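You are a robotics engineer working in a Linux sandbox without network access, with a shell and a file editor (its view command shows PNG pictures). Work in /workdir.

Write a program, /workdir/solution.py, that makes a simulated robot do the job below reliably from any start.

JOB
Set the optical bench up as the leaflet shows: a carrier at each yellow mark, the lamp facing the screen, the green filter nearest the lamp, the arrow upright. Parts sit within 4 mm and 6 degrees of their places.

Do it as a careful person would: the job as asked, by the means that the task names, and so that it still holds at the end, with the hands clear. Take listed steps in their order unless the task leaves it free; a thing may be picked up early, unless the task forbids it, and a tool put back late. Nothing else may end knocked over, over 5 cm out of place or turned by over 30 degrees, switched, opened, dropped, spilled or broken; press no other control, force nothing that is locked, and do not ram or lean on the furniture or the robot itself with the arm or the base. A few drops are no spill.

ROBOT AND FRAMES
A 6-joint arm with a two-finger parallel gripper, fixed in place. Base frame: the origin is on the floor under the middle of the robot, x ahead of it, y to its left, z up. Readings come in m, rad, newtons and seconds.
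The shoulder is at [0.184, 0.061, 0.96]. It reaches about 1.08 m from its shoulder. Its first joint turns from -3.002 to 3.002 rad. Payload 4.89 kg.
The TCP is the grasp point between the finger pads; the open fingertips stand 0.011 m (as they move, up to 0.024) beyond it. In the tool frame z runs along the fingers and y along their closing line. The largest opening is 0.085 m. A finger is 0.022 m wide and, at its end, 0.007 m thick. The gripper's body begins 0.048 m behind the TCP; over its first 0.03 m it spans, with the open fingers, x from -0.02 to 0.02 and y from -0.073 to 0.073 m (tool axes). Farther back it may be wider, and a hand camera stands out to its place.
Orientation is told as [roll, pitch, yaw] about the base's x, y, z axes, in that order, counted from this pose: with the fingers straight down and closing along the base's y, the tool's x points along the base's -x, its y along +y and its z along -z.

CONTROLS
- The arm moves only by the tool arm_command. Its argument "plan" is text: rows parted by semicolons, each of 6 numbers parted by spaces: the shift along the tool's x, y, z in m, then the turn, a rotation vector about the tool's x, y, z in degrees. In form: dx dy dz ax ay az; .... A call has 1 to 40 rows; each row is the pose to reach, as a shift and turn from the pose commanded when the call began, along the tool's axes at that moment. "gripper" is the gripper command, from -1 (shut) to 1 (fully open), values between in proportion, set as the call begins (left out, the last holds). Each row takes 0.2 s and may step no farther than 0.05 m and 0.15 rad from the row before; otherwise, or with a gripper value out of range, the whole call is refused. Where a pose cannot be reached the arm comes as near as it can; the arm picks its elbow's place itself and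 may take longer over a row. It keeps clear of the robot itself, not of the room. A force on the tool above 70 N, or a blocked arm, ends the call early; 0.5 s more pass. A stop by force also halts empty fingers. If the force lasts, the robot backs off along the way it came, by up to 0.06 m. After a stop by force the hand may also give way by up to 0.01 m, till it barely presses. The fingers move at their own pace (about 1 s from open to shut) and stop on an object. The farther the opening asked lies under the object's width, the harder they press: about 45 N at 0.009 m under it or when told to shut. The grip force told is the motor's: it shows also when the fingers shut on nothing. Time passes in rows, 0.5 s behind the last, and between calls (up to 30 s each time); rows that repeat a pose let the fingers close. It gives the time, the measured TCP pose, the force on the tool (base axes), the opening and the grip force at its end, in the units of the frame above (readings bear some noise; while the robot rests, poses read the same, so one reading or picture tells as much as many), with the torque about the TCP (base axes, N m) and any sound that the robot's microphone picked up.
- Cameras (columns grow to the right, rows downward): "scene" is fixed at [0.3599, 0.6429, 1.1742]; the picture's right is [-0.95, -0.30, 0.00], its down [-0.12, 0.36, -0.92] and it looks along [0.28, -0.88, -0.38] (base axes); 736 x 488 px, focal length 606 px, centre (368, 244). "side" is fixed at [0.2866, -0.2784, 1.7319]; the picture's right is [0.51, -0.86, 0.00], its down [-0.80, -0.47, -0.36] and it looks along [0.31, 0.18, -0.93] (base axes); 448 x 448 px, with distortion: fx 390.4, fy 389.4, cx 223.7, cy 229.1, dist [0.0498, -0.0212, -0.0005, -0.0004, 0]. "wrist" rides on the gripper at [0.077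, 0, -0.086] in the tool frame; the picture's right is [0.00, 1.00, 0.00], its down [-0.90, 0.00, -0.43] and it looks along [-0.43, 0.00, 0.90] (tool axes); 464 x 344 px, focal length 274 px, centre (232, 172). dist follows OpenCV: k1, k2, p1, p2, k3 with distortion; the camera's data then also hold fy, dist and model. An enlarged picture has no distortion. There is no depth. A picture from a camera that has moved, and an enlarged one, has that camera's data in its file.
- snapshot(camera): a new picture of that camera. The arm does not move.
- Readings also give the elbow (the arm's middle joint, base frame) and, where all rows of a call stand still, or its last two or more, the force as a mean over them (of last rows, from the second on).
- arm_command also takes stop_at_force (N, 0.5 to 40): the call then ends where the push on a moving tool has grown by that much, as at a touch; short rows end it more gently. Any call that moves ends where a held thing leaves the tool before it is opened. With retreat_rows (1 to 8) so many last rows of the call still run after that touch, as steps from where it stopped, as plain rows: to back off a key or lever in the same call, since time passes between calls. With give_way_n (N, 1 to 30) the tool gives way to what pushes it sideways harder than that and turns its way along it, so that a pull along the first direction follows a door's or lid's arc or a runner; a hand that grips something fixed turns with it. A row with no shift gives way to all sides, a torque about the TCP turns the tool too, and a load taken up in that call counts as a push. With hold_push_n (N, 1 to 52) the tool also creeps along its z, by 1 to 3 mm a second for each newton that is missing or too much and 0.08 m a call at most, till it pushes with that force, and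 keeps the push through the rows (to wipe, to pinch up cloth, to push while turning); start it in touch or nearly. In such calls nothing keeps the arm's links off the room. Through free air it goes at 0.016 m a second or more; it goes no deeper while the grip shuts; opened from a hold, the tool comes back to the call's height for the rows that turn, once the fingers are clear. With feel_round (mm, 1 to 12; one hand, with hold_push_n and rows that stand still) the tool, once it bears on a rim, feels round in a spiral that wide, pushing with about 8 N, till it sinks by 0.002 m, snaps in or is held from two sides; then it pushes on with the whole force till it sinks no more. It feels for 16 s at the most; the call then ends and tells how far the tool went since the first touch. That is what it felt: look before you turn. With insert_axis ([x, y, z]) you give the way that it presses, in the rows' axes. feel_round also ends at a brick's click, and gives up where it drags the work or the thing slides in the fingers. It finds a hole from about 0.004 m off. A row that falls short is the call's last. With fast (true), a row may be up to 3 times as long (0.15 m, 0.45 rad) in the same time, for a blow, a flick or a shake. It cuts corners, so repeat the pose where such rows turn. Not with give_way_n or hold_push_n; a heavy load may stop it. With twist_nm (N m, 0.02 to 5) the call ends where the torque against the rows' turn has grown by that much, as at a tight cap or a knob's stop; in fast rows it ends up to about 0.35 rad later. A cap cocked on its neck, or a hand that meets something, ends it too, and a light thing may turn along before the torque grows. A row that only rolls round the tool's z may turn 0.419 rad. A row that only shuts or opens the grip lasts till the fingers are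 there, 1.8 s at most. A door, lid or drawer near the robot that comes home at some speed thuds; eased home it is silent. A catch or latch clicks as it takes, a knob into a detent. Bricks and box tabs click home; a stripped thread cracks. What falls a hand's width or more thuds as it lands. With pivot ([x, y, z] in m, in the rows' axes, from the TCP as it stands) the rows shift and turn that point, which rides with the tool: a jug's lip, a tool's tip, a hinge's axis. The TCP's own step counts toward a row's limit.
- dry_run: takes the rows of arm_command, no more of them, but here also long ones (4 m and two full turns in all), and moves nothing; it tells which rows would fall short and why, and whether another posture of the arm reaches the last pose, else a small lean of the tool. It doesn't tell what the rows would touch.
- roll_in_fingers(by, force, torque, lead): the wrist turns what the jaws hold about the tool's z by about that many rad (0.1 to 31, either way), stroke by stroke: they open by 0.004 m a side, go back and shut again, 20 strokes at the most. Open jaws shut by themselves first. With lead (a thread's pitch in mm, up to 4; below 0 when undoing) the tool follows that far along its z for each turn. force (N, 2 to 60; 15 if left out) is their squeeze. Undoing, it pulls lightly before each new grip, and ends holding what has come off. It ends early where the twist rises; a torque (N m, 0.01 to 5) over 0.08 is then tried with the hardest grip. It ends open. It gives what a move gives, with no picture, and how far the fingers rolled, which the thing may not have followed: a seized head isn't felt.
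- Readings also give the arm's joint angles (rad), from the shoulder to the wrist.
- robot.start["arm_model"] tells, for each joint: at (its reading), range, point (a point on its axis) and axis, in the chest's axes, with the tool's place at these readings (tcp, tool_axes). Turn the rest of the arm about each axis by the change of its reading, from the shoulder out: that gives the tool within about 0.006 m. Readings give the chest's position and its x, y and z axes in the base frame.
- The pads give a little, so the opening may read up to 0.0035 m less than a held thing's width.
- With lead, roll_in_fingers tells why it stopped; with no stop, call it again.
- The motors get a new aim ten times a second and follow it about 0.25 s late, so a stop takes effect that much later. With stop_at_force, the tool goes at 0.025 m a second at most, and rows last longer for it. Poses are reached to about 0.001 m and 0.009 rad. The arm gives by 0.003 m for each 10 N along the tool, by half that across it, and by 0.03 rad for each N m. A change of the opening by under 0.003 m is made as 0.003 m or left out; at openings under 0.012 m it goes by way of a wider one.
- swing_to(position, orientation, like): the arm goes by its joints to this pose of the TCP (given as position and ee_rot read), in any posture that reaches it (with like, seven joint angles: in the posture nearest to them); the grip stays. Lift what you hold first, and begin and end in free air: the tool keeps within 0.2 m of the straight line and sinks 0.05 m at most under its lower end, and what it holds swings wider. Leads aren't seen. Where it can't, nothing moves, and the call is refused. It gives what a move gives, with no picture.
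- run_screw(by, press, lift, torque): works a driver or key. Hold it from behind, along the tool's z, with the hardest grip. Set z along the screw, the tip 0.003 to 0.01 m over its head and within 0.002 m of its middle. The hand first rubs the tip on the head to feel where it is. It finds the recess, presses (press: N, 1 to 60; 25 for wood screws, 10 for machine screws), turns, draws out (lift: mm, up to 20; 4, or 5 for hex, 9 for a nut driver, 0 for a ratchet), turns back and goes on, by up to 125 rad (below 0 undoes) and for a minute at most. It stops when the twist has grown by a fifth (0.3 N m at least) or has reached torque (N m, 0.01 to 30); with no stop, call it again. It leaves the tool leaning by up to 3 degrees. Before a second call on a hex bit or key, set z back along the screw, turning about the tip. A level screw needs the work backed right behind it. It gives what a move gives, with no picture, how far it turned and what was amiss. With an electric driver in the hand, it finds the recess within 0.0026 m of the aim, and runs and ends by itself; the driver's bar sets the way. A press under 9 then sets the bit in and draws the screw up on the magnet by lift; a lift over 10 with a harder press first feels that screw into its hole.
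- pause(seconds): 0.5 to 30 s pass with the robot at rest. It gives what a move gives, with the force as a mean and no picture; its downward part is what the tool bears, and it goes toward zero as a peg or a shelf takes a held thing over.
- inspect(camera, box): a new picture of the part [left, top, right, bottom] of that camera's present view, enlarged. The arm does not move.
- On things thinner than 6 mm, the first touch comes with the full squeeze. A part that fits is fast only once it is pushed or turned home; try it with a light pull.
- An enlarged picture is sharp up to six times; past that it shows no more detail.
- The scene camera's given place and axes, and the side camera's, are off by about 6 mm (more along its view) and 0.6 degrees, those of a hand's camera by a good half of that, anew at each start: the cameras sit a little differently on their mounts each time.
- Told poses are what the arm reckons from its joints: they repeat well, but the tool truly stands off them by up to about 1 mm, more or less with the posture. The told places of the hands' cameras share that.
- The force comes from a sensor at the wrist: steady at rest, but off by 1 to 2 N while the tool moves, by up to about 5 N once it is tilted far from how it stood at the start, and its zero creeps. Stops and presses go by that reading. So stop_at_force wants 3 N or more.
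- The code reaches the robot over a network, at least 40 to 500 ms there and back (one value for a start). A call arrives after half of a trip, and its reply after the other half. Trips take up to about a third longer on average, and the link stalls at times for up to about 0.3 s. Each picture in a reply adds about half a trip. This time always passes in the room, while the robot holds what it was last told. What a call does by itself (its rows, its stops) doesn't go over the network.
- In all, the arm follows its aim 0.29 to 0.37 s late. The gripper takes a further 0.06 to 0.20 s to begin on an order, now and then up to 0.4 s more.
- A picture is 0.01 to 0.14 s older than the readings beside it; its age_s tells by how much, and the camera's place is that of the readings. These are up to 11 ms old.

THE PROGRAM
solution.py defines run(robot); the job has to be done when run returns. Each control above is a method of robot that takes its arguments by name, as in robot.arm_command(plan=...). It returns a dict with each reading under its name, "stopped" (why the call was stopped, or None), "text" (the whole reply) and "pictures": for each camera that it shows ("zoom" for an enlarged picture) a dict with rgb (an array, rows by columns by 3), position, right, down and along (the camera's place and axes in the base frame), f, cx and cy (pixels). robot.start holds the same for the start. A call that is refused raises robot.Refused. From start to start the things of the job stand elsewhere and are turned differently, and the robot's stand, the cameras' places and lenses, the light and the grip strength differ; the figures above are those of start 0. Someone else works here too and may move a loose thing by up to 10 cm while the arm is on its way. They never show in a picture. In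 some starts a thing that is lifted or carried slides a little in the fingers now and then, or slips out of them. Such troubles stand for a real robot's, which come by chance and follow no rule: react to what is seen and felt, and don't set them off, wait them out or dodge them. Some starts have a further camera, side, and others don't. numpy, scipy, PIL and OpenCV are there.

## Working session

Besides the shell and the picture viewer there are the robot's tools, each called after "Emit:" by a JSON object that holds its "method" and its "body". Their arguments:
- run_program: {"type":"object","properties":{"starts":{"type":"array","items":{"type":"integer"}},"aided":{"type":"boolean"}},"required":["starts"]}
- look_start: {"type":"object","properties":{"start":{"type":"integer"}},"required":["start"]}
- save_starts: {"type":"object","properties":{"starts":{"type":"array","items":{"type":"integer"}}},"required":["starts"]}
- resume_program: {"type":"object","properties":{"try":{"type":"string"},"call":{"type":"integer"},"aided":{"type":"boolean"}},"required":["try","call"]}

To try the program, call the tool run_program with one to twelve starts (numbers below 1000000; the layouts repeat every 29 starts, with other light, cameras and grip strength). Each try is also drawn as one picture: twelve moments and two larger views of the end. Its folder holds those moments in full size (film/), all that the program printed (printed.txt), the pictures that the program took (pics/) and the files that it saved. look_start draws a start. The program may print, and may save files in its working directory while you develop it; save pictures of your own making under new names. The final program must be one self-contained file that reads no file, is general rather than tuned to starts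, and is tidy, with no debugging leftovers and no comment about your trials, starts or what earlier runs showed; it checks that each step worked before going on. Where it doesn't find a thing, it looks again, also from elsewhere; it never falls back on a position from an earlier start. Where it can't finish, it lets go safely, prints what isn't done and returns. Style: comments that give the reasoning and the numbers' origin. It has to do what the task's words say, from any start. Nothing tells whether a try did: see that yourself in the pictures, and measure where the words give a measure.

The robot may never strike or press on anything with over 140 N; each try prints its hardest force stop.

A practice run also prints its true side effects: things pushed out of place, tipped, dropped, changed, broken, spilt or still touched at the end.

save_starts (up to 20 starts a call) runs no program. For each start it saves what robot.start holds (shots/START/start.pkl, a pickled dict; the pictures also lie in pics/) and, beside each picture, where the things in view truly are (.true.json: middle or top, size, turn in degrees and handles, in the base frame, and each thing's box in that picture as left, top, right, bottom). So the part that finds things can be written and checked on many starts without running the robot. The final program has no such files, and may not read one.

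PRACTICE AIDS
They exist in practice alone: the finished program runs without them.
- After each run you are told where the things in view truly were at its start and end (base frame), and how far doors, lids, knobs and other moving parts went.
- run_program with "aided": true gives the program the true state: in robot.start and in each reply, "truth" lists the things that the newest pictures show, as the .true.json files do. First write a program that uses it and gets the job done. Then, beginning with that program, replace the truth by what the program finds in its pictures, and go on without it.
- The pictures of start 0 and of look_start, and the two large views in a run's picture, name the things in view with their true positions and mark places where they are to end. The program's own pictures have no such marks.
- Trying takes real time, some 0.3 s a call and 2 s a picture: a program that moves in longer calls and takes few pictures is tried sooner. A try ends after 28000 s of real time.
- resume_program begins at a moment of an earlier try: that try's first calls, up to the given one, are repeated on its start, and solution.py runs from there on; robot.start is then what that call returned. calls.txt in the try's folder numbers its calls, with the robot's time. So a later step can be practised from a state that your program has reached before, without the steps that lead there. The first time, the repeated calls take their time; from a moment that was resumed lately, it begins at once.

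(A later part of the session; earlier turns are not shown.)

```bash
cd /workdir && cat src/j_arm.py; head -c 20000 src/k_job.py
```

```text
# ---------------------------------------------------------------- driving the arm

class Trouble(Exception):
    """A step did not go as it should; the job looks again and tries anew."""


class NoWay(Trouble):
    """No free way leads to a pose; the arm has not moved."""


class Arm:
    """The robot's controls in terms of poses. All poses are in the frame in which the hand
    camera's place is told; the tool's readings differ from that by a small fixed shift."""

    def __init__(self, robot):
        self.robot, self.model, self.optics = robot, Kinematics(robot.start), Optics()
        self.lens = robot.start["pictures"]["wrist"]
        self.shifts = []
        self.read(robot.start)
        self.view(self.lens)
        self.aim = self.pose        # where the last command puts the tool, on average

    def read(self, reply):
        self.told = pose(Rotation.from_euler("xyz", reply["ee_rot"]).as_matrix() @ DOWN,
                         reply["position"])
        self.opening, self.squeeze = reply["finger_gap"], reply["finger_force"]

    @property
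    def pose(self):
        return shifted(self.told, np.mean(self.shifts, 0))

    def view(self, picture):
        view = View(picture, self.opening, self.optics)
        self.shifts.append(view.tool[:3, 3] - self.told[:3, 3])
        return view

    def picture(self, points=None):
        """A picture of the hand camera, enlarged to the given points."""
        size = np.array(self.lens["rgb"].shape[1::-1])
        low, high = np.zeros(2), size
        if points is not None:
            local = apply(inv(self.pose @ CAMERA), points)
            pixels = local[:, :2] / np.maximum(local[:, 2:], 0.02) * self.lens["f"] + size / 2
            pixels = np.clip(pixels, 0, size)
            span = size * np.clip(np.max((np.ptp(pixels, axis=0) + 24) / size), 0.2, 1)
            low = np.clip((pixels.min(0) + pixels.max(0) - span) / 2, 0, size - span)
            high = low + span
        box = [int(v) for v in (*low, *high)]
        return self.view(self.robot.inspect(camera="wrist", box=box)["pictures"]["zoom"])

    def follow(self, path, opening=None, touch=None):
        """Move through the poses; the jaws set off for `opening` at once. With `touch`, stop
        at a push of so many newtons. Returns whether the arm got to the end."""
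        options = {} if touch is None else {"stop_at_force": touch}
        if opening is not None:
            options["gripper"] = float(np.clip(2 * opening / FULL_OPENING - 1, -1, 1))
        for first in range(0, len(path), 40):
            poses = path[first:first + 40]
            rows = [untwist(inv(self.aim) @ T) for T in poses]
            plan = "; ".join(" ".join(f"{v:.5f}" for v in (*row[:3], *np.degrees(row[3:])))
                             for row in rows)
            try:
                reply = self.robot.arm_command(plan=plan, **options)
            except self.robot.Refused as refusal:
                raise Trouble(f"a move was refused: {refusal}") from refusal
            self.read(reply)
            if reply["stopped"] or distance(self.pose, poses[-1]) > 0.005:
                self.aim = self.pose
                return False
            # Each joint stops a little off its aim by chance; only what lasts is taken out.
            self.aim = poses[-1] @ twist(0.3 * untwist(inv(poses[-1]) @ self.pose))
        return True

    def slide_to(self, goal, step, touch=None):
        """Move straight to a pose, `step` metres a row."""
        return self.follow(line(self.pose, goal, step, 2), touch=touch)

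    def settle(self, goal, within):
        """Bring the tool to within a sideways distance of a pose next to it. The joints do not
        follow steps under about 1 mm, so each try starts from a few millimetres off."""
        for _ in range(5):
            if np.hypot(*(self.pose - goal)[:2, 3]) > within or distance(self.pose, goal) > 3 * within:
                self.follow([shifted(goal, np.array([1.5, 1.5, 2.5]) * MM)] * 2 + [goal] * 2)

    def jaws(self, opening):
        self.follow([self.aim], opening)


# ---------------------------------------------------------------- the job

# The leaflet's steps in their order: each part, and what it goes onto or into.
STEPS = {f"carrier {n}": "rail" for n in range(1, 6)} | {
    "lamp": "carrier 1", "double frame": "carrier 2", "single frame": "carrier 3",
    "lens": "carrier 4", "wide frame": "carrier 5", "filter": "double frame",
    "arrow": "double frame", "aperture": "single frame", "screen": "wide frame"}

# How deep each kind of foot goes in, and how far off it may be as it enters: the grooves
# have 0.5 mm of play and no lead-in, while posts and the ridge have 2 mm tapers.
DEPTH = {"channel": 0.012, "post": 0.022, "plate": 0.038}
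AIM = {"channel": 0.9 * MM, "post": 0.9 * MM, "plate": 0.25 * MM}
# Pads that hold a slide aslant meet the frame before the slide is home: it is let go up to
# 12 mm early then, with over two thirds of it guided by the grooves.
SPARE = {"channel": [0], "post": [0], "plate": [0, 0.008, 0.012]}
TOUCH = 5           # newtons that count as meeting something
SQUEEZE = 0.009     # how far under a part's width the jaws are sent, for their full force


class Job:
    def __init__(self, robot):
        self.arm, self.scene = Arm(robot), Scene()
        self.planner = Planner(self.arm.model, self.scene)
        self.part = self.grip = None        # what the hand holds, and how
        self.held = self.anchor = None      # its pose in the tool frame: now, and since it last slid
        self.origin = None                  # where it was taken from
        self.doubts = False                 # whether something unforeseen calls for taking stock
        self.laps = 0

    # ------------------------------------------------------------ moving and looking

    def travel(self, goal, opening=None):
        """Go to a pose through free air."""
        load = (self.part, self.held) if self.part else None
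        path = self.planner.route(self.arm.pose, goal, opening or self.arm.opening, load)
        if path is None:
            raise NoWay("no free way")
        if opening and opening < self.arm.opening - 0.005:
            self.arm.jaws(opening)
        if not self.arm.follow(path + [goal], opening):
            self.doubts = True
            raise Trouble("the arm was stopped on its way")

    def overview(self):
        """Pictures of the whole table from two arcs round the robot, 0.2 m above its shoulder;
        they show each spot from at least two sides. Each lap looks from slightly elsewhere."""
        base, views = self.arm.model.base, []
        aside, inward = [(0, 0), (5, 0.05), (-5, -0.04)][self.laps % 3]
        self.laps += 1
        for radius, tilt, bearings in [(0.47 - inward, 8, np.linspace(38, -57, 6)),
                                       (0.76 - abs(inward), 3, np.linspace(-57, 27, 8))]:
            for bearing in bearings + aside:
                R = turn(Z, bearing)
                goal = pose(R @ turn(Y, tilt) @ DOWN, base + R @ [radius, 0, 0.19])
                if self.scene.height is None:
                    above = self.planner.raised(self.arm.pose, goal[2, 3])
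                    path = line(self.arm.pose, above, 0.035) + self.planner.arc(above, goal)
                    self.arm.follow(path + [goal], FULL_OPENING)
                else:
                    with contextlib.suppress(NoWay):
                        self.travel(goal, FULL_OPENING)
                views.append(self.arm.picture())
        return views

    def close_ups(self, thing, points, distance_to=0.23, spin=0):
        """Enlarged pictures of some points of a thing, from up to three sides."""
        middle = (points.min(0) + points.max(0)) / 2
        some = points[::len(points) // 60 + 1]
        views = []
        for tool in self.planner.looks(middle, some, 3, self.scene.solids(thing), self.arm.pose,
                                       distance_to, spin):
            with contextlib.suppress(NoWay):
                self.travel(tool, FULL_OPENING)
                views.append(self.arm.picture(middle + 1.15 * (points - middle)))
        return views

    def get_bearings(self):
        """Find the table and the rail, measure the camera's seat on it, and find the rest."""
        scene, views = self.scene, []
        for _ in range(3):
            views += self.overview()
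            self.arm.optics.learn_tint(views)
            scene.find_table(views)
            if scene.find_rail(views):
                break
        else:
            raise Trouble("the rail is not to be seen")
        rail, leaflet = scene["rail"], scene["leaflet"]
        scene.height = rail.pose[2, 3]
        scene.locate(leaflet, views)        # the one thing tall enough to be in the way
        # Only a turn of the wrist tells a camera that sits aside from a rail that lies aside.
        end = apply(rail.pose, rail.shape.skin[rail.shape.skin[:, 0] < -0.13])
        ends = [view for spin in (-115, 0, 115) for view in self.close_ups(rail, end, 0.28, spin)]
        for _ in range(2):
            rail.pose = calibrate(self.arm.optics, rail.shape, rail.pose, views + ends)
            scene.read_marks(views)
        scene.find_table(views, rail.pose[2, 3])
        leaflet.pose = None
        scene.take_stock(views)
        # The carriers are alike: number them along the rail, which keeps their ways short.
        carriers = [scene[name] for name, base in STEPS.items() if base == "rail"]
        found = sorted((c.pose for c in carriers if c.pose is not None),
                       key=lambda T: (inv(rail.pose) @ T)[0, 3])
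        for carrier, T in itertools.zip_longest(carriers, found):
            carrier.pose = T

    def look_for(self, thing, near=None, but_not=()):
        """Take stock of the whole table anew, with a closer look round a point if given."""
        views, self.doubts = self.overview(), False
        if near is not None:
            patch = grid(*(near[:2, None] + np.linspace(-0.1, 0.1, 5)), [self.scene.height])
            views += self.close_ups(thing, patch.reshape(-1, 3), 0.3)
        self.scene.take_stock(views, {thing: but_not})

    def examine(self, thing):
        """Measure a part's pose from close by. If it is not there, look for it all over."""
        scene, mistaken = self.scene, []
        for _ in range(6):
            if thing.pose is None:
                self.look_for(thing, mistaken[0] if mistaken else None, mistaken)
            if thing.pose is None:
                continue
            expected = thing.middle
            views = self.close_ups(thing, apply(thing.pose, thing.shape.skin))
            T, score = scene.find(thing, views, expected) if len(views) > 1 else (None, 0)
            if score < 0.22:
                thing.pose = None
                mistaken.append(expected)
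                continue
            thing.pose, quality = refine(thing.shape, T, views, scene.solids(thing), FREE,
                                         blurs=(0.6, 0.4, 0.3))
            if np.linalg.norm(thing.middle - expected) > 0.02:
                self.look_for(thing)        # someone has been here, and may have moved more
            elif quality > 0.5:
                return
            else:
                thing.pose = None
        raise Trouble(f"the {thing.name} is not to be found")

    # ------------------------------------------------------------ places

    def goals(self, part):
        """The poses in which a part is at its place, given where its base is now."""
        rail, base = self.scene["rail"].pose, self.scene[STEPS[part.name]]
        if base.pose is None:
            raise Trouble(f"the {base.name} is gone")
        along = unit(rail[:3, 0] * [1, 1, 0])
        level = np.column_stack([along, np.cross(Z, along), Z])
        if part.foot == "channel":
            mark = self.scene.marks[list(STEPS).index(part.name)]
            T = pose(level, apply(rail, np.array([mark, 0, 0.022])))
        elif part.foot == "post":
            # The part's +y, which is where the lamp shines, points up the scale to the screen.
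            T = pose(level @ turn(Z, -90), apply(base.pose, np.array(base.seats["post"][0]) * MM))
        else:
            grooves = [base.pose @ pose(p=np.array(seat) * MM) for seat in base.seats["plate"]]
            T = (min if part.name == "filter" else max)(grooves, key=lambda T: T[:3, 3] @ along)
        return [T @ twin for twin in part.twins]

    def misplacement(self, part):
        """How far a part is from its place, as a share of the 4 mm and 6 degrees allowed."""
        return min(max(np.linalg.norm(apply(T, part.shape.middle) - part.middle) / 0.004,
                       angle(T, part.pose) / 6) for T in self.goals(part))

    # ------------------------------------------------------------ picking and placing

    def pick(self, part, grip, room):
        """Take a part and lift it clear. It is looked at again just before the jaws go round
        it, since it may have been moved."""
        arm, scene = self.arm, self.scene

        def look():
            view = arm.picture(apply(part.pose, part.shape.corners))
            T, quality = refine(part.shape, part.pose, [view], scene.solids(part),
                                (0.7, 0.7, 0.4, 0.4, 0.4, 0.5), blurs=(1, 0.6, 0.35))
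            if quality < 0.4:
                raise Trouble(f"the {part.name} is no longer where it was")
            part.pose = T

        hover = backed(part.pose @ grip.tool, RUN_UP)
        self.travel(hover, grip.opened(room))
        look()
        try:
            if not arm.slide_to(part.pose @ grip.tool, 0.005, TOUCH):
                self.doubts = True
                raise Trouble(f"the hand met something on its way to the {part.name}")
            look()
            arm.settle(part.pose @ grip.tool, 0.9 * MM)
            arm.jaws(grip.width - SQUEEZE)
            if not -min(0.0045, grip.width / 2) < arm.opening - grip.width < 0.003:
                arm.jaws(grip.opened(room))
                raise Trouble(f"the jaws did not close squarely on the {part.name}")
        except Trouble:
            arm.slide_to(hover, 0.008)
            raise
        self.part, self.grip, self.origin = part, grip, part.pose
        self.held = self.anchor = inv(arm.pose) @ part.pose
        up = shifted(arm.pose, RUN_UP * self.planner.way_out(part, part.pose))
        if not arm.slide_to(up, 0.005, 20):
            raise Trouble(f"the {part.name} did not come up")
        self.sight()

    def holds(self):
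        """Whether the part is still between the jaws; empty, they close further."""
        return self.arm.opening > self.grip.width - min(0.005, self.grip.width / 2)

    def let_go(self, room):
        """Open the jaws and draw the hand back along the fingers."""
        self.part.pose, self.part = self.arm.pose @ self.held, None
        self.arm.jaws(self.grip.opened(room))
        self.arm.slide_to(backed(self.arm.pose, RUN_UP), 0.008)

    def sight(self, base=None):
        """Measure how the part sits in the jaws, and in the same picture where its base is:
        what the camera gets wrong about the one, it gets wrong about the other."""
        arm, part, scene = self.arm, self.part, self.scene
        if not self.holds():
            raise Trouble(f"the {part.name} has slipped out")
        points = apply(arm.pose @ self.anchor, part.shape.corners)
        view = arm.picture(np.vstack([points + 0.008 * Z, points - (0.04 if base else 0.015) * Z]))
        T, quality, slid = scene.in_jaws(part, self.grip, arm.pose @ self.anchor, view)
        if quality < 0.35:
            raise Trouble(f"the {part.name} is not to be seen in the jaws")
        part.pose, self.held = T, inv(arm.pose) @ T
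        if slid:
            self.anchor = self.held
        if base is not None:
            play = (0.7, 0.7, 0.3, 0.4, 0.4, 0.6) if base.pinches else (1, 1, 0.2, 0.02, 0.02, 0.05)
            T, quality = refine(base.shape, base.pose, [view], scene.solids(base), play,
                                blurs=(1.5, 1, 0.6, 0.35, 0.25))
            if quality < 0.3:
                self.doubts = True
                raise Trouble(f"the {base.name} is no longer where it was")
            base.pose = T

    def insert(self, seat, base=None, spare=0):
        """Lower the held part into a seat, a function that gives the part's pose there, but for
        the last `spare` metres. Where it stands up on a rim, lift it, look again and try a
        little to one side."""
        arm, part = self.arm, self.part
        depth = DEPTH[part.foot]

        def tool(height, aside=(0, 0)):
            return seat() @ pose(p=(*aside, height)) @ inv(self.held)

        def short():
            return (inv(seat()) @ arm.pose @ self.held)[2, 3]

        self.travel(tool(depth + 0.016))
        self.sight(base)
        if self.planner.clearance(tool(spare), arm.opening, but=part) < 0:
            raise Trouble(f"the {part.name} has slid too far in the jaws")
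        asides = [(0, 0)] * 3 + [(0, 1), (0, -1), (1, 0), (-1, 0), (1, 1), (-1, -1), (1, -1), (-1, 1)]
        for aside in np.array(asides) * 2 * AIM[part.foot]:
            arm.slide_to(tool(depth + 0.002, aside), 0.003, TOUCH)
            self.sight(base)
            arm.settle(tool(depth + 0.002, aside), AIM[part.foot])
            entered, near = tool(depth - 0.004, aside), tool(spare + 0.002, aside)
            arm.follow(line(arm.pose, entered, 0.001) + line(entered, near, 0.003)
                       + line(near, tool(spare - 0.0015, aside), 0.0005), touch=TOUCH)
            if short() > spare + 0.003:
                self.sight()
            # Over half way in, a part is guided and sinks home by itself.
            if short() < 0.45 * depth:
                return
            arm.slide_to(shifted(arm.pose, (depth + 0.003 - short()) * Z), 0.004)
        raise Trouble(f"the {part.name} does not go in")

    def lay_down(self, goal):
        """Lower the held part until it touches what is under it."""
        arm = self.arm
        self.travel(shifted(goal, 0.025 * Z) @ inv(self.held))
        self.sight()
        near, through = (shifted(goal, by * Z) @ inv(self.held) for by in (0.003, -0.003))
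        arm.follow(line(arm.pose, near, 0.004, 2) + line(near, through, 0.0006), touch=4)

    def put_back(self):
        if self.part.foot != "channel" and self.origin[2, 2] > 0.99:
            self.insert(lambda: self.origin)
        else:
            self.lay_down(self.origin)

    def set_aside(self):
        """Set the part on the bare table just as it hangs in the jaws."""
        T = self.arm.pose @ self.held
        corners = apply(T, self.part.shape.corners)
        for spot in self.planner.free_spots(self.part)[:1]:
            over = spot - np.r_[corners.mean(0)[:2], corners[:, 2].min() - 0.04]
            self.travel(shifted(self.arm.pose, over))
        self.arm.slide_to(shifted(self.arm.pose, -0.06 * Z), 0.003, 4)

    def unload(self):
        """Empty the hand after a trouble, and take stock if the part has fallen."""
        part = self.part
        for way in self.put_back, self.set_aside, self.set_aside:
            self.arm.jaws(self.grip.width - SQUEEZE)
            if not self.holds():
                fallen_from = (self.arm.pose @ self.held @ np.r_[part.shape.middle, 1])[:3]
                self.part = part.pose = None
                self.arm.slide_to(backed(self.arm.pose, 0.02), 0.008, TOUCH)
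                self.look_for(part, fallen_from)
                return
            try:
                way()
                break
            except Trouble as trouble:
                print(f"{part.name}: {trouble}")
        self.let_go(4 * MM)

    def move(self, part):
        """One handover: to the part's place, or to the table if it has to be gripped anew."""
        home = self.goals(part)
        goals = [shifted(T, spare * Z) for spare in SPARE[part.foot] for T in home]
        move = self.planner.next_move(part, goals)
        if move is None:
            raise Trouble(f"no grip on the {part.name} is free")
        _, grip, room, goal, room_after = move
        try:
            self.pick(part, grip, room)
            if any(goal is T for T in goals):
                self.insert(lambda: min(self.goals(part), key=lambda T: angle(T, goal)),
                            self.scene[STEPS[part.name]], goal[2, 3] - home[0][2, 3])
            else:
                self.lay_down(goal)
        except Trouble:
            distrust(part, grip)
            raise
        self.let_go(room_after)

    def fit(self, part):
        """Bring a part to its place, once its base is seen at its own. Returns how many times
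        the part was handled, or None if it is not at its place in the end."""
        base, troubles = self.scene[STEPS[part.name]], collections.Counter()
        for handled in range(10):
            try:
                if self.part:
                    self.unload()
                if self.doubts:
                    self.look_for(part)
                self.examine(part)
                if base.pose is not None and self.misplacement(part) < 0.8:
                    return handled
                if base.pinches and self.fit(base) is None:
                    break
                self.move(part)
            # A picture that shows too little of a thing can leave a fit without a solution.
            except (Trouble, ValueError) as trouble:
                print(f"{part.name}: {trouble}")
                troubles[str(trouble)] += 1
                if troubles[str(trouble)] == 3:
                    break
        return None

    def withdraw(self):
        """End with an empty hand, well above the bench."""
        if self.part:
            self.unload()
        self.travel(self.planner.raised(self.arm.pose, self.scene.height + 0.35))

    def run(self):
        """Work through the steps, then check them all again until nothing needs handling."""
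        handled = dict.fromkeys(STEPS)
        try:
            self.get_bearings()
            for _ in range(4):
                handled = {name: self.fit(self.scene[name]) for name in STEPS}
                if not any(handled.values()):
                    break
            self.withdraw()
        except Trouble as trouble:
            print(f"Stopped: {trouble}.")
        for name, times in handled.items():
            if times is None:
                print(f"Not done: the {name} is not at its place.")


def run(robot):
    Job(robot).run()
```

```bash
cd /workdir && cat src/e_vision.py src/f_parts.py
```

```text
# ---------------------------------------------------------------- pictures

# Ranges of log(red / green), log(blue / green) and log(green). They count from the colour of
# the table top in the same picture, which cancels the light, the cast and the exposure.
COLOURS = {"table": [(-0.035, 0.035), (-0.03, 0.03), (-0.8, 0.5)],
           "yellow": [(0.05, 0.4), (-9, -0.5), (-1.6, 1)],
           "blue": [(-9, -0.1), (0.26, 9), (-2, 0.5)],
           "red": [(0.45, 9), (-0.3, 0.4), (-2.2, 0.5)],
           "green": [(-9, -0.22), (-9, -0.2), (-2, 0.5)],
           "wood": [(0.08, 0.2), (-0.27, -0.08), (-1, 0)],
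           "white": [(-0.09, 0.025), (0.04, 0.16), (-0.6, 1)],
           "bare": [(-0.07, 0.11), (-0.11, 0.17), (-0.9, -0.05)],  # grey steel, or mirroring wood
           "dark": [(-0.15, 0.15), (-0.15, 0.26), (-9, -0.8)]}


def tones(rgb):
    red, green, blue = np.moveaxis(np.log(rgb + 2), -1, 0)
    return np.stack([red - green, blue - green, green], -1)


class Optics:
    """What is learnt about the hand camera: its true seat, and the table's tint in it."""

    def __init__(self):
        self.mount, self.tint = np.eye(4), None

    def learn_tint(self, views):
        """The table top is the commonest tint among the bright pixels."""
        every = np.vstack([tones(v.smooth()[::3, ::3]).reshape(-1, 3) for v in views])
        bright = every[every[:, 2] > np.percentile(every[:, 2], 60), :2]
        counts, us, vs = np.histogram2d(*bright.T, bins=np.arange(-0.8, 0.8, 0.01))
        i, j = np.unravel_index(cv2.GaussianBlur(counts, (0, 0), 1).argmax(), counts.shape)
        self.tint = np.median(bright[np.abs(bright - [us[i], vs[j]]).max(1) < 0.03], axis=0)


class View:
    """One picture of the hand camera, with the places of camera and hand."""

    def __init__(self, picture, opening, optics):
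        self.optics = optics
        self.rgb = picture["rgb"]
        axes = np.column_stack([picture[k] for k in ("right", "down", "along")])
        self.told = pose(Rotation.from_matrix(axes).as_matrix(), picture["position"])
        self.tool = self.told @ inv(CAMERA)
        self.f, self.centre = picture["f"], np.array([picture["cx"], picture["cy"]]) - 0.5
        self.size = np.array(self.rgb.shape[1::-1])
        self.hand = (finger_pieces(round(opening, 3)), self.tool)
        smooth = self.smooth()
        self.brightness = smooth.mean(2)
        self.slopes = [cv2.Sobel(smooth, -1, i, 1 - i, scale=1 / 8) for i in (1, 0)]

    def smooth(self):
        return cv2.GaussianBlur(np.float32(self.rgb), (0, 0), 0.8)

    @property
    def camera(self):
        return self.told @ self.optics.mount

    def masks(self):
        """For each colour, where the picture has it."""
        tone = tones(self.smooth()) - np.r_[self.optics.tint, 0].astype(np.float32)
        table = np.abs(tone[..., :2]).max(2) < 0.03
        light = tone[..., 2]
        tone[..., 2] -= np.percentile(light[table] if table.mean() > 0.03 else light, 75)
        masks = {name: cv2.inRange(tone, *np.transpose(box).astype(float)) > 0
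                 for name, box in COLOURS.items()}
        masks["bare"] &= (np.abs(tone[..., 1]) > 0.025) | (tone[..., 0] > 0.015)    # not the table
        return masks

    def uncovered(self, solids=()):
        """Where neither the hand nor the solids are in the picture."""
        mask = np.ones(self.rgb.shape[:2], np.float32)
        for pieces, T in [self.hand, *solids]:
            for piece in pieces:
                pixels, depth = self.project(apply(T, piece.corners))
                if depth.min() > 0.01:
                    cv2.fillConvexPoly(mask, cv2.convexHull(pixels.round().astype(np.int32)), 0)
        mask = cv2.erode(mask, np.ones((9, 9)))
        mask[[0, -1]] = mask[:, [0, -1]] = 0
        return mask

    def project(self, points):
        """Pixels and depths of points in the base frame."""
        local = apply(inv(self.camera), points)
        depth = np.maximum(local[..., 2], 1e-3)
        return local[..., :2] / depth[..., None] * self.f + self.centre, depth

    def rays(self, pixels):
        local = (np.asarray(pixels, float) - self.centre) / self.f
        return np.concatenate([local, np.ones_like(local[..., :1])], -1) @ self.camera[:3, :3].T

    def onto(self, pixels, height):
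        """Where the pixels' rays meet a level plane."""
        rays, eye = self.rays(pixels), self.camera[:3, 3]
        return eye + rays * (height - eye[2]) / np.minimum(rays[..., 2:], -1e-3)

    def sees(self, points, solids, border=3):
        pixels = self.project(points)[0]
        seen = ((pixels > border) & (pixels < self.size - 1 - border)).all(1)
        eye = self.camera[:3, 3]
        lifted = points[seen] + 0.4 * MM * unit(eye - points[seen])
        seen[seen] = ~hidden(lifted, eye, [self.hand] + solids)
        return seen

    def edges(self, shape, T, solids):
        """The edge points of a shape that show: place in the shape, pixel, unit normal in the
        picture, depth, and how sure each is to stand out."""
        k, sure = shape.showing(apply(inv(T), self.camera[:3, 3]))
        seen = self.sees(apply(T, shape.points[k]), solids)
        k, sure = k[seen], sure[seen]
        pixels, depth = self.project(apply(T, shape.points[k]))
        ahead = self.project(apply(T, shape.points[k] + 0.1 * MM * shape.along[k]))[0]
        return shape.points[k], pixels, unit(ahead - pixels)[:, ::-1] * [1, -1], depth, sure

    def steps(self, pixels, normals, reach, most=4):
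        """The strongest colour steps across each edge point, within `reach` pixels: their
        offsets along the normal, and strengths from 0 to 1."""
        offsets = np.arange(-reach - 1, reach + 2, dtype=np.float32)
        tangents = normals[:, ::-1] * [1, -1]
        grid = pixels[:, None] + offsets[:, None] * normals[:, None]
        dx, dy = (sum(sample(s, grid + k * tangents[:, None]) for k in (-1.5, 0, 1.5)) / 3
                  for s in self.slopes)
        across, aslant = (np.linalg.norm(dx * v[:, None, :1] + dy * v[:, None, 1:], axis=2)
                          for v in (normals, tangents))
        # Contrast counts against the local brightness, so black on grey is an edge too.
        contrast = np.maximum(across - 1.5 * aslant, 0) / (sample(self.brightness, grid) + 40)
        before, here, after = across[:, :-2], across[:, 1:-1], across[:, 2:]
        contrast = np.where((here > before) & (here >= after), contrast[:, 1:-1], 0)
        exact = offsets[1:-1] + 0.5 * (before - after) / np.minimum(before - 2 * here + after, -1e-6)
        best = np.argsort(-contrast, axis=1)[:, :most]
        contrast = np.take_along_axis(contrast, best, 1)
        # The cameras' grain gives contrasts of about 0.01.
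        return np.take_along_axis(exact, best, 1), contrast**2 / (contrast**2 + 0.03**2)


def sample(image, pixels):
    """Bilinear lookup; `pixels` is rows by columns by 2."""
    return cv2.remap(image, pixels.astype(np.float32), None, cv2.INTER_LINEAR,
                     borderMode=cv2.BORDER_REPLICATE)


# ---------------------------------------------------------------- fitting shapes to pictures

class Matches:
    """The edges of one shape in one view, each with the colour steps found near it."""

    def __init__(self, view, shape, T, solids, reach):
        self.view = view
        self.points, pixels, self.normals, depth, self.sure = view.edges(shape, T, solids)
        self.scale = depth / view.f                     # metres a pixel
        self.places = self.strength = np.zeros((0, 1))
        if len(pixels):
            offsets, self.strength = view.steps(pixels, self.normals,
                                                int(reach / np.median(self.scale)) + 2)
            self.places = np.sum(pixels * self.normals, 1)[:, None] + offsets

    def misses(self, T, blur):
        """For each edge point the miss (m) to its likeliest step, and that step's weight."""
        pixels = self.view.project(apply(T, self.points))[0]
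        miss = (self.places - np.sum(pixels * self.normals, 1)[:, None]) * self.scale[:, None]
        blur = np.maximum(blur, 0.7 * self.scale)[:, None]
        weight = self.strength * np.exp(-0.5 * (miss / blur)**2)
        best = np.arange(len(miss)), weight.argmax(1)
        return miss[best], weight[best]

    def gradient(self, T, frame):
        """How each edge point moves across its edge for a small twist about `frame`."""
        points = apply(T, self.points)
        local = apply(inv(self.view.camera), points)
        slope = np.c_[self.normals, -np.sum(self.normals * local[:, :2], 1) / local[:, 2]]
        slope = slope @ self.view.camera[:3, :3].T @ frame[:3, :3]
        return np.c_[slope, np.cross(apply(inv(frame), points), slope)]


def refine(shape, T, views, solids, play, frame=None, blurs=(2, 1.2, 0.7, 0.4, 0.3), prior=None):
    """Fit a shape's pose to the colour steps in the views. `play` is how far it may be from
    the prior pose, as standard deviations (3 x mm, 3 x degrees) in `frame`: level axes through
    its middle unless given. Returns the pose and the share of its edges that were found."""
    prior = T if prior is None else prior
    frame = pose(p=apply(prior, shape.middle)) if frame is None else frame
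    stiffness = np.diag(1 / (np.asarray(play) * np.repeat([MM, np.pi / 180], 3))**2)
    for blur in np.array(blurs) * MM:
        matches = [Matches(view, shape, T, solids, 2.5 * blur) for view in views]
        for _ in range(3):
            H = stiffness.copy()
            g = -stiffness @ untwist(inv(frame) @ T @ inv(prior) @ frame)
            for m in matches:
                miss, weight = m.misses(T, blur)
                J = m.gradient(T, frame)
                # Neighbouring points share their errors: about five count as one.
                weight = weight / (5 * np.maximum(blur, m.scale)**2)
                H += (J.T * weight) @ J
                g += (J.T * weight) @ miss
            T = frame @ twist(np.linalg.solve(H, g)) @ inv(frame) @ T
    found = np.concatenate([m.misses(T, 0.5 * MM)[1] for m in matches])
    counts = np.concatenate([m.sure for m in matches])
    return T, float(found @ counts / (counts.sum() + 5))



def calibrate(optics, shape, T, views):
    """Fit the camera's seat on the hand together with the pose of a shape that stood still
    in views from many sides. Returns the pose."""
    # The seat is told to about 4 mm and 0.4 degrees; the shape is left free.
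    stiffness = np.diag(1 / np.repeat([0.05, 0.2, 5 * MM, 0.007], 3)**2)
    for blur in np.array([7, 6, 5, 4, 3, 2.5, 2, 1.4, 1, 0.7, 0.5, 0.35, 0.3]) * MM:
        matches = [Matches(view, shape, T, [], 2.5 * blur) for view in views]
        for _ in range(3):
            H, g = stiffness.copy(), -stiffness @ np.r_[np.zeros(6), untwist(optics.mount)]
            for m in matches:
                miss, weight = m.misses(T, blur)
                J = np.c_[m.gradient(T, T), -m.gradient(T, m.view.camera)]
                weight = weight / (5 * np.maximum(blur, m.scale)**2)
                H += (J.T * weight) @ J
                g += (J.T * weight) @ miss
            step = np.linalg.solve(H, g)
            T, optics.mount = T @ twist(step[:6]), optics.mount @ twist(step[6:])
    return T


# ---------------------------------------------------------------- the things of the job
# All sizes are in mm, measured on enlarged pictures. They are the sizes that a camera sees,
# which rounded edges make about 0.15 mm smaller a side than the solids.

def square(half, z, x=0):
    return [(x - half, -half, z), (x + half, -half, z), (x + half, half, z), (x - half, half, z)]


def post(top):
    """The square steel post of a mounted part. Its tapered tip is the part's origin."""
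    return Piece(square(3, 0) + square(5, 3) + square(5, top))


@functools.lru_cache(maxsize=None)
def carrier_shape():
    pieces = [block(17.85, (s * 12.55, s * 19.85), (0, 12), "dark") for s in (1, -1)]
    pieces += [block(17.85, 19.85, (12, 19.9), "dark"), block(10.8, 10.8, (19.9, 43.75), "dark")]
    lines = outline(square(5.6, 43.75), Z)
    for s, x in itertools.product((1, -1), (0.83, -0.83)):      # the white index line
        lines += outline([(x, s * 10.8, 19.9), (x, s * 19.85, 19.9)], Z, False)
        lines += outline([(x, s * 19.85, 3), (x, s * 19.85, 19.9)], s * Y, False)
    return Shape(pieces, lines)


def frame_shape(half_width, half_depth, grooves, colour):
    """A bar on a post, and two uprights with grooves 4 mm wide."""
    pieces = [post(34.1), block(half_width, half_depth, (34.1, 39.85), colour)]
    walls = [-half_depth] + [y + side for y in grooves for side in (-2, 2)] + [half_depth]
    for s in (1, -1):
        lip, back = s * (half_width - 8.2), s * (half_width - 3.8)
        pieces.append(block((back, s * half_width), half_depth, (39.85, 77.9), colour))
        pieces += [block((lip, back), wall, (39.85, 77.9), colour)
                   for wall in zip(walls[::2], walls[1::2])]
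    return Shape(pieces)


def lens_shape():
    ring = drum([(26.9, -6), (27.9, -5), (27.9, 5), (26.9, 6)], 65, "yellow")
    lines = outline(circle(20.9, 6, 65), Y) + outline(circle(20.9, -6, 65), -Y)
    return Shape([post(38), ring], lines, paint=lambda p, colour:
                 np.where(np.hypot(p[:, 0], p[:, 2] - 65) < 21, "", colour))


def lamp_shape():
    """The lamp shines along its +y."""
    pieces = [post(45), drum([(18, -30), (21, -27), (21, 22)], 65, "red"),
              drum([(22.3, 22), (22.3, 31.5), (21.7, 32)], 65, "dark")]
    ribs = [(a, b, unit(((a + b) / 2 - 0.065 * Z) * [1, 0, 1]))
            for y in (-14.5, -24) for a, b, _ in outline(circle(21.3, y, 65), None)]
    return Shape(pieces, outline(circle(18, 32, 65), Y) + ribs, paint=lambda p, colour:
                 np.where((p[:, 1] > 31.9) & (np.hypot(p[:, 0], p[:, 2] - 65) < 18), "", colour))


def slide_shape(half_width, height, colour, figure=(), paint=None):
    """A plate 3 mm thick, with a figure (x, z) on both faces."""
    lines = [edge for s in (1, -1) if len(figure)
             for edge in outline([(x, s * 1.45, z) for x, z in figure], s * Y)]
    return Shape([block(half_width, 1.45, (0, height), colour)], lines, paint)


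def arrow_shape():
    figure = [(0, 43.5), (13, 27), (4.2, 27), (4.2, 8), (-4.2, 8), (-4.2, 27), (-13, 27)]
    return slide_shape(24.9, 56, "dark", figure, lambda p, colour:
                       np.where((np.abs(p[:, 0]) < 11) & (np.abs(p[:, 2] - 25) < 17), "", colour))


def rail_shape(marks):
    """The rail's origin is on the table under the ridge; its scale runs along +x."""
    ridge = [(x, s * y, z) for x in (-250, 250) for s in (1, -1)
             for y, z in ((12, 18), (12, 31.4), (9.6, 34))]
    pieces = [block(254.6, (-45.5, 29.4), (10, 18), "white"), Piece(ridge, "white")]
    pieces += [block((s * 220.4, s * 249.5), (-53.4, 45.3), (3, 10), "dark") for s in (1, -1)]
    lines = [edge for mark in marks for s in (1, -1)
             for edge in outline([(mark + s * 18, y, 18) for y in (-44.5, -13)], Z, False)]

    def paint(p, colour):
        marked = (np.abs(p[:, :1] - marks).min(1) < 18) & (p[:, 1] < -13) & (p[:, 2] > 17.9)
        return np.where(marked, "yellow", colour)

    return Shape(pieces, lines, paint, 3 * MM)


def wood_shape(half_length, half_width, height, holes=()):
    lines = [edge for x in holes for edge in outline(square(5.75, height, x), Z)]
    return Shape([block(half_length, half_width, (0, height), "wood")], lines, step=3 * MM)


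def leaflet_shape():
    """An A3 board that leans back by 28 degrees, towards its +y; its origin is its foot."""
    return Shape([Piece(block(210, (0, 3), (0, 297)).corners / MM @ turn(X, -28).T, "white")],
                 step=6 * MM)


def resting(shape):
    """Orientations in which a shape lies firmly on a table: the faces of its hull that have
    its centre of volume at least 3.5 mm inside them."""
    hull = Piece(shape.corners / MM)
    centre = np.average([p.middle for p in shape.pieces], 0, [p.hull.volume for p in shape.pieces])
    found = []
    for plane in hull.planes:
        R = Rotation.align_vectors([-Z], [plane[:3]])[0].as_matrix()
        foot = centre - (plane[:3] @ centre + plane[3]) * plane[:3]
        firm = hull.gap(foot + 3.5 * MM * np.array([X, -X, Y, -Y]) @ R).max() < 0.1 * MM
        if firm and all(R[2] @ other[2] < 0.95 for other in found):
            found.append(R)
    return found


# How far a fit may stray from its first guess: 3 x mm, then 3 x degrees.
FREE, SEATED, LEVEL = (4, 4, 4, 6, 6, 6), (2, 2, 0.7, 2, 2, 3), (3, 3, 0.3, 0.05, 0.05, 2)


class Thing:
    """A thing on the table. `colour` is what it is searched by. A pinch (rank, axis, point,
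    width) is a way to hold it: the jaws close along the axis on that width round that point,
    and rank 0 is the surest. Things without pinches stay where they are. `foot` names what it
    stands on, and `seats` lists for each kind of foot where this thing takes one.
    `lookalikes` are turns of it that change little in a picture, and `upended` is the turn,
    if any, that swaps its top and foot and changes nothing."""

    def __init__(self, name, shape, colour, pinches=(), foot=None, seats=None, lookalikes=(),
                 two_faced=True, upended=None):
        self.name, self.shape, self.colour = name, shape, colour
        self.alike = [colour] + ["white"] * (colour == "bare")      # what may pass for its colour
        self.pinches = [(rank, axis, np.array(point) * MM, width * MM)
                        for rank, axis, point, width in pinches]
        self.foot, self.seats = foot, seats or {}
        self.lookalikes, self.upended = lookalikes, upended
        self.twins = [np.eye(4), pose(turn(Z, 180))][:1 + two_faced]
        self.rests = np.array(resting(shape) if pinches else [np.eye(3)])
        self.play = FREE if pinches else LEVEL
        self.pose = None

    @property
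    def middle(self):
        return apply(self.pose, self.shape.middle)

    @property
    def solid(self):
        return self.shape.pieces, self.pose


def rolls(height, step):
    """Turns about a level axis through a part's faces, every `step` degrees."""
    axis = pose(p=(0, 0, height * MM))
    return [axis @ pose(turn(Y, a)) @ inv(axis) for a in range(step, 360, step)]


def carrier(number):
    pinches = [(0, Y, (0, 0, 34), 22), (1, X, (0, 0, 34), 22),
               (2, X, (0, 0, 16), 36), (3, Y, (0, 0, 12), 40)]
    return Thing(f"carrier {number}", carrier_shape(), "dark", pinches, "channel",
                 {"post": [(0, 0, 22)]}, [pose(turn(Z, 90))])


# Frames and slides are best held by their side edges: held by their faces, they are edge-on
# to the hand camera, which then cannot tell whether they have slid.

BY_THE_POST = [(5.5, axis, (0, 0, 27), 10) for axis in (X, Y)]


def frame(name, half_width, half_depth, grooves, colour):
    width, depth, upright = 2 * half_width + 0.3, 2 * half_depth + 0.3, half_width - 4
    pinches = [(0, X, (0, 0, 58), width), (1, X, (0, 0, 68), width)] if width < 80 else []
    pinches += [(5, Y, (0, 0, 37), depth)] + BY_THE_POST
    for x in upright, -upright:
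        pinches += [(1.5, X, (x, 0, 60), 8.5), (4, Z, (x, 0, 56), 44), (6, Y, (x, 0, 62), depth)]
    return Thing(name, frame_shape(half_width, half_depth, grooves, colour), colour, pinches,
                 "post", {"plate": [(0, y, 40) for y in grooves]})


def slide(name, shape, colour):
    width, _, height = np.ptp(shape.corners, axis=0) / MM
    pinches = [(0, X, (0, 0, height - 7), width + 0.2), (3, X, (0, 0, height / 2), width + 0.2),
               (3, Z, (0, 0, height / 2), height), (4, X, (0, 0, 7), width + 0.2)]
    pinches += [(6, Y, (x, 0, z), 3) for x in (8 - width / 2, width / 2 - 8) for z in (8, height - 8)]
    turns = rolls(height / 2, 90)
    return Thing(name, shape, colour, pinches, "plate", lookalikes=turns,
                 upended=None if shape.drawn.any() else turns[1])


def holder(name, half_length, holes):
    return Thing(name, wood_shape(half_length, 27.8, 23.8, holes), "wood",
                 seats={"post": [(x, 0, 5) for x in holes]})


def kit():
    """Everything that stands on the table besides the rail, in the order in which it is
    searched: where a small thing could pass for part of a large one, the large one is first."""
    def across(rank, width):
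        return [(rank + abs(a) / 25, turn(Y, a) @ X, (0, 0, 65), width)
                for a in (0, 30, -30, 60, -60)]

    rim = [(5, Y, 65 * Z + turn(Y, a) @ (23 * Z), 12) for a in range(-135, 136, 45)]
    things = [
        Thing("leaflet", leaflet_shape(), "white", two_faced=False),
        # The rack looks the same from both ends, but its slots do not: both ways are listed.
        Thing("rack", wood_shape(170, 26, 17), "wood",
              seats={"plate": [(x, 0, 3) for x in (-135, -55, -40, 40, 55, 135)]}),
        holder("long holder", 124.8, (-90.4, 0, 90.4)),
        holder("short holder", 89.8, (-56, 56)),
        slide("arrow", arrow_shape(), "dark"),
        slide("screen", slide_shape(40, 60, "white"), "white"),
        slide("filter", slide_shape(24.9, 56, "green"), "green"),
        slide("aperture", slide_shape(24.95, 56, "bare", circle(6, 0, 25, 16)[:, ::2]), "bare"),
        frame("single frame", 29.35, 5.9, [0], "blue"),
        Thing("lens", lens_shape(), "yellow", across(0, 56) + rim + BY_THE_POST, "post",
              lookalikes=rolls(65, 8)),
        frame("double frame", 29.4, 13.85, [-9.2, 9.2], "yellow"),
        Thing("lamp", lamp_shape(), "red",
              [(0, Y, (0, 1, 65), 62), (1.5, Y, (0, 0, 28), 10), (2, X, (0, 0, 28), 10),
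               (5, Z, (0, -17, 65), 42.4)] + across(2, 42.4),
              "post", lookalikes=rolls(65, 8), two_faced=False),
        frame("wide frame", 44.3, 5.9, [0], "dark")] + [carrier(n + 1) for n in range(5)]
    return {thing.name: thing for thing in things}
```

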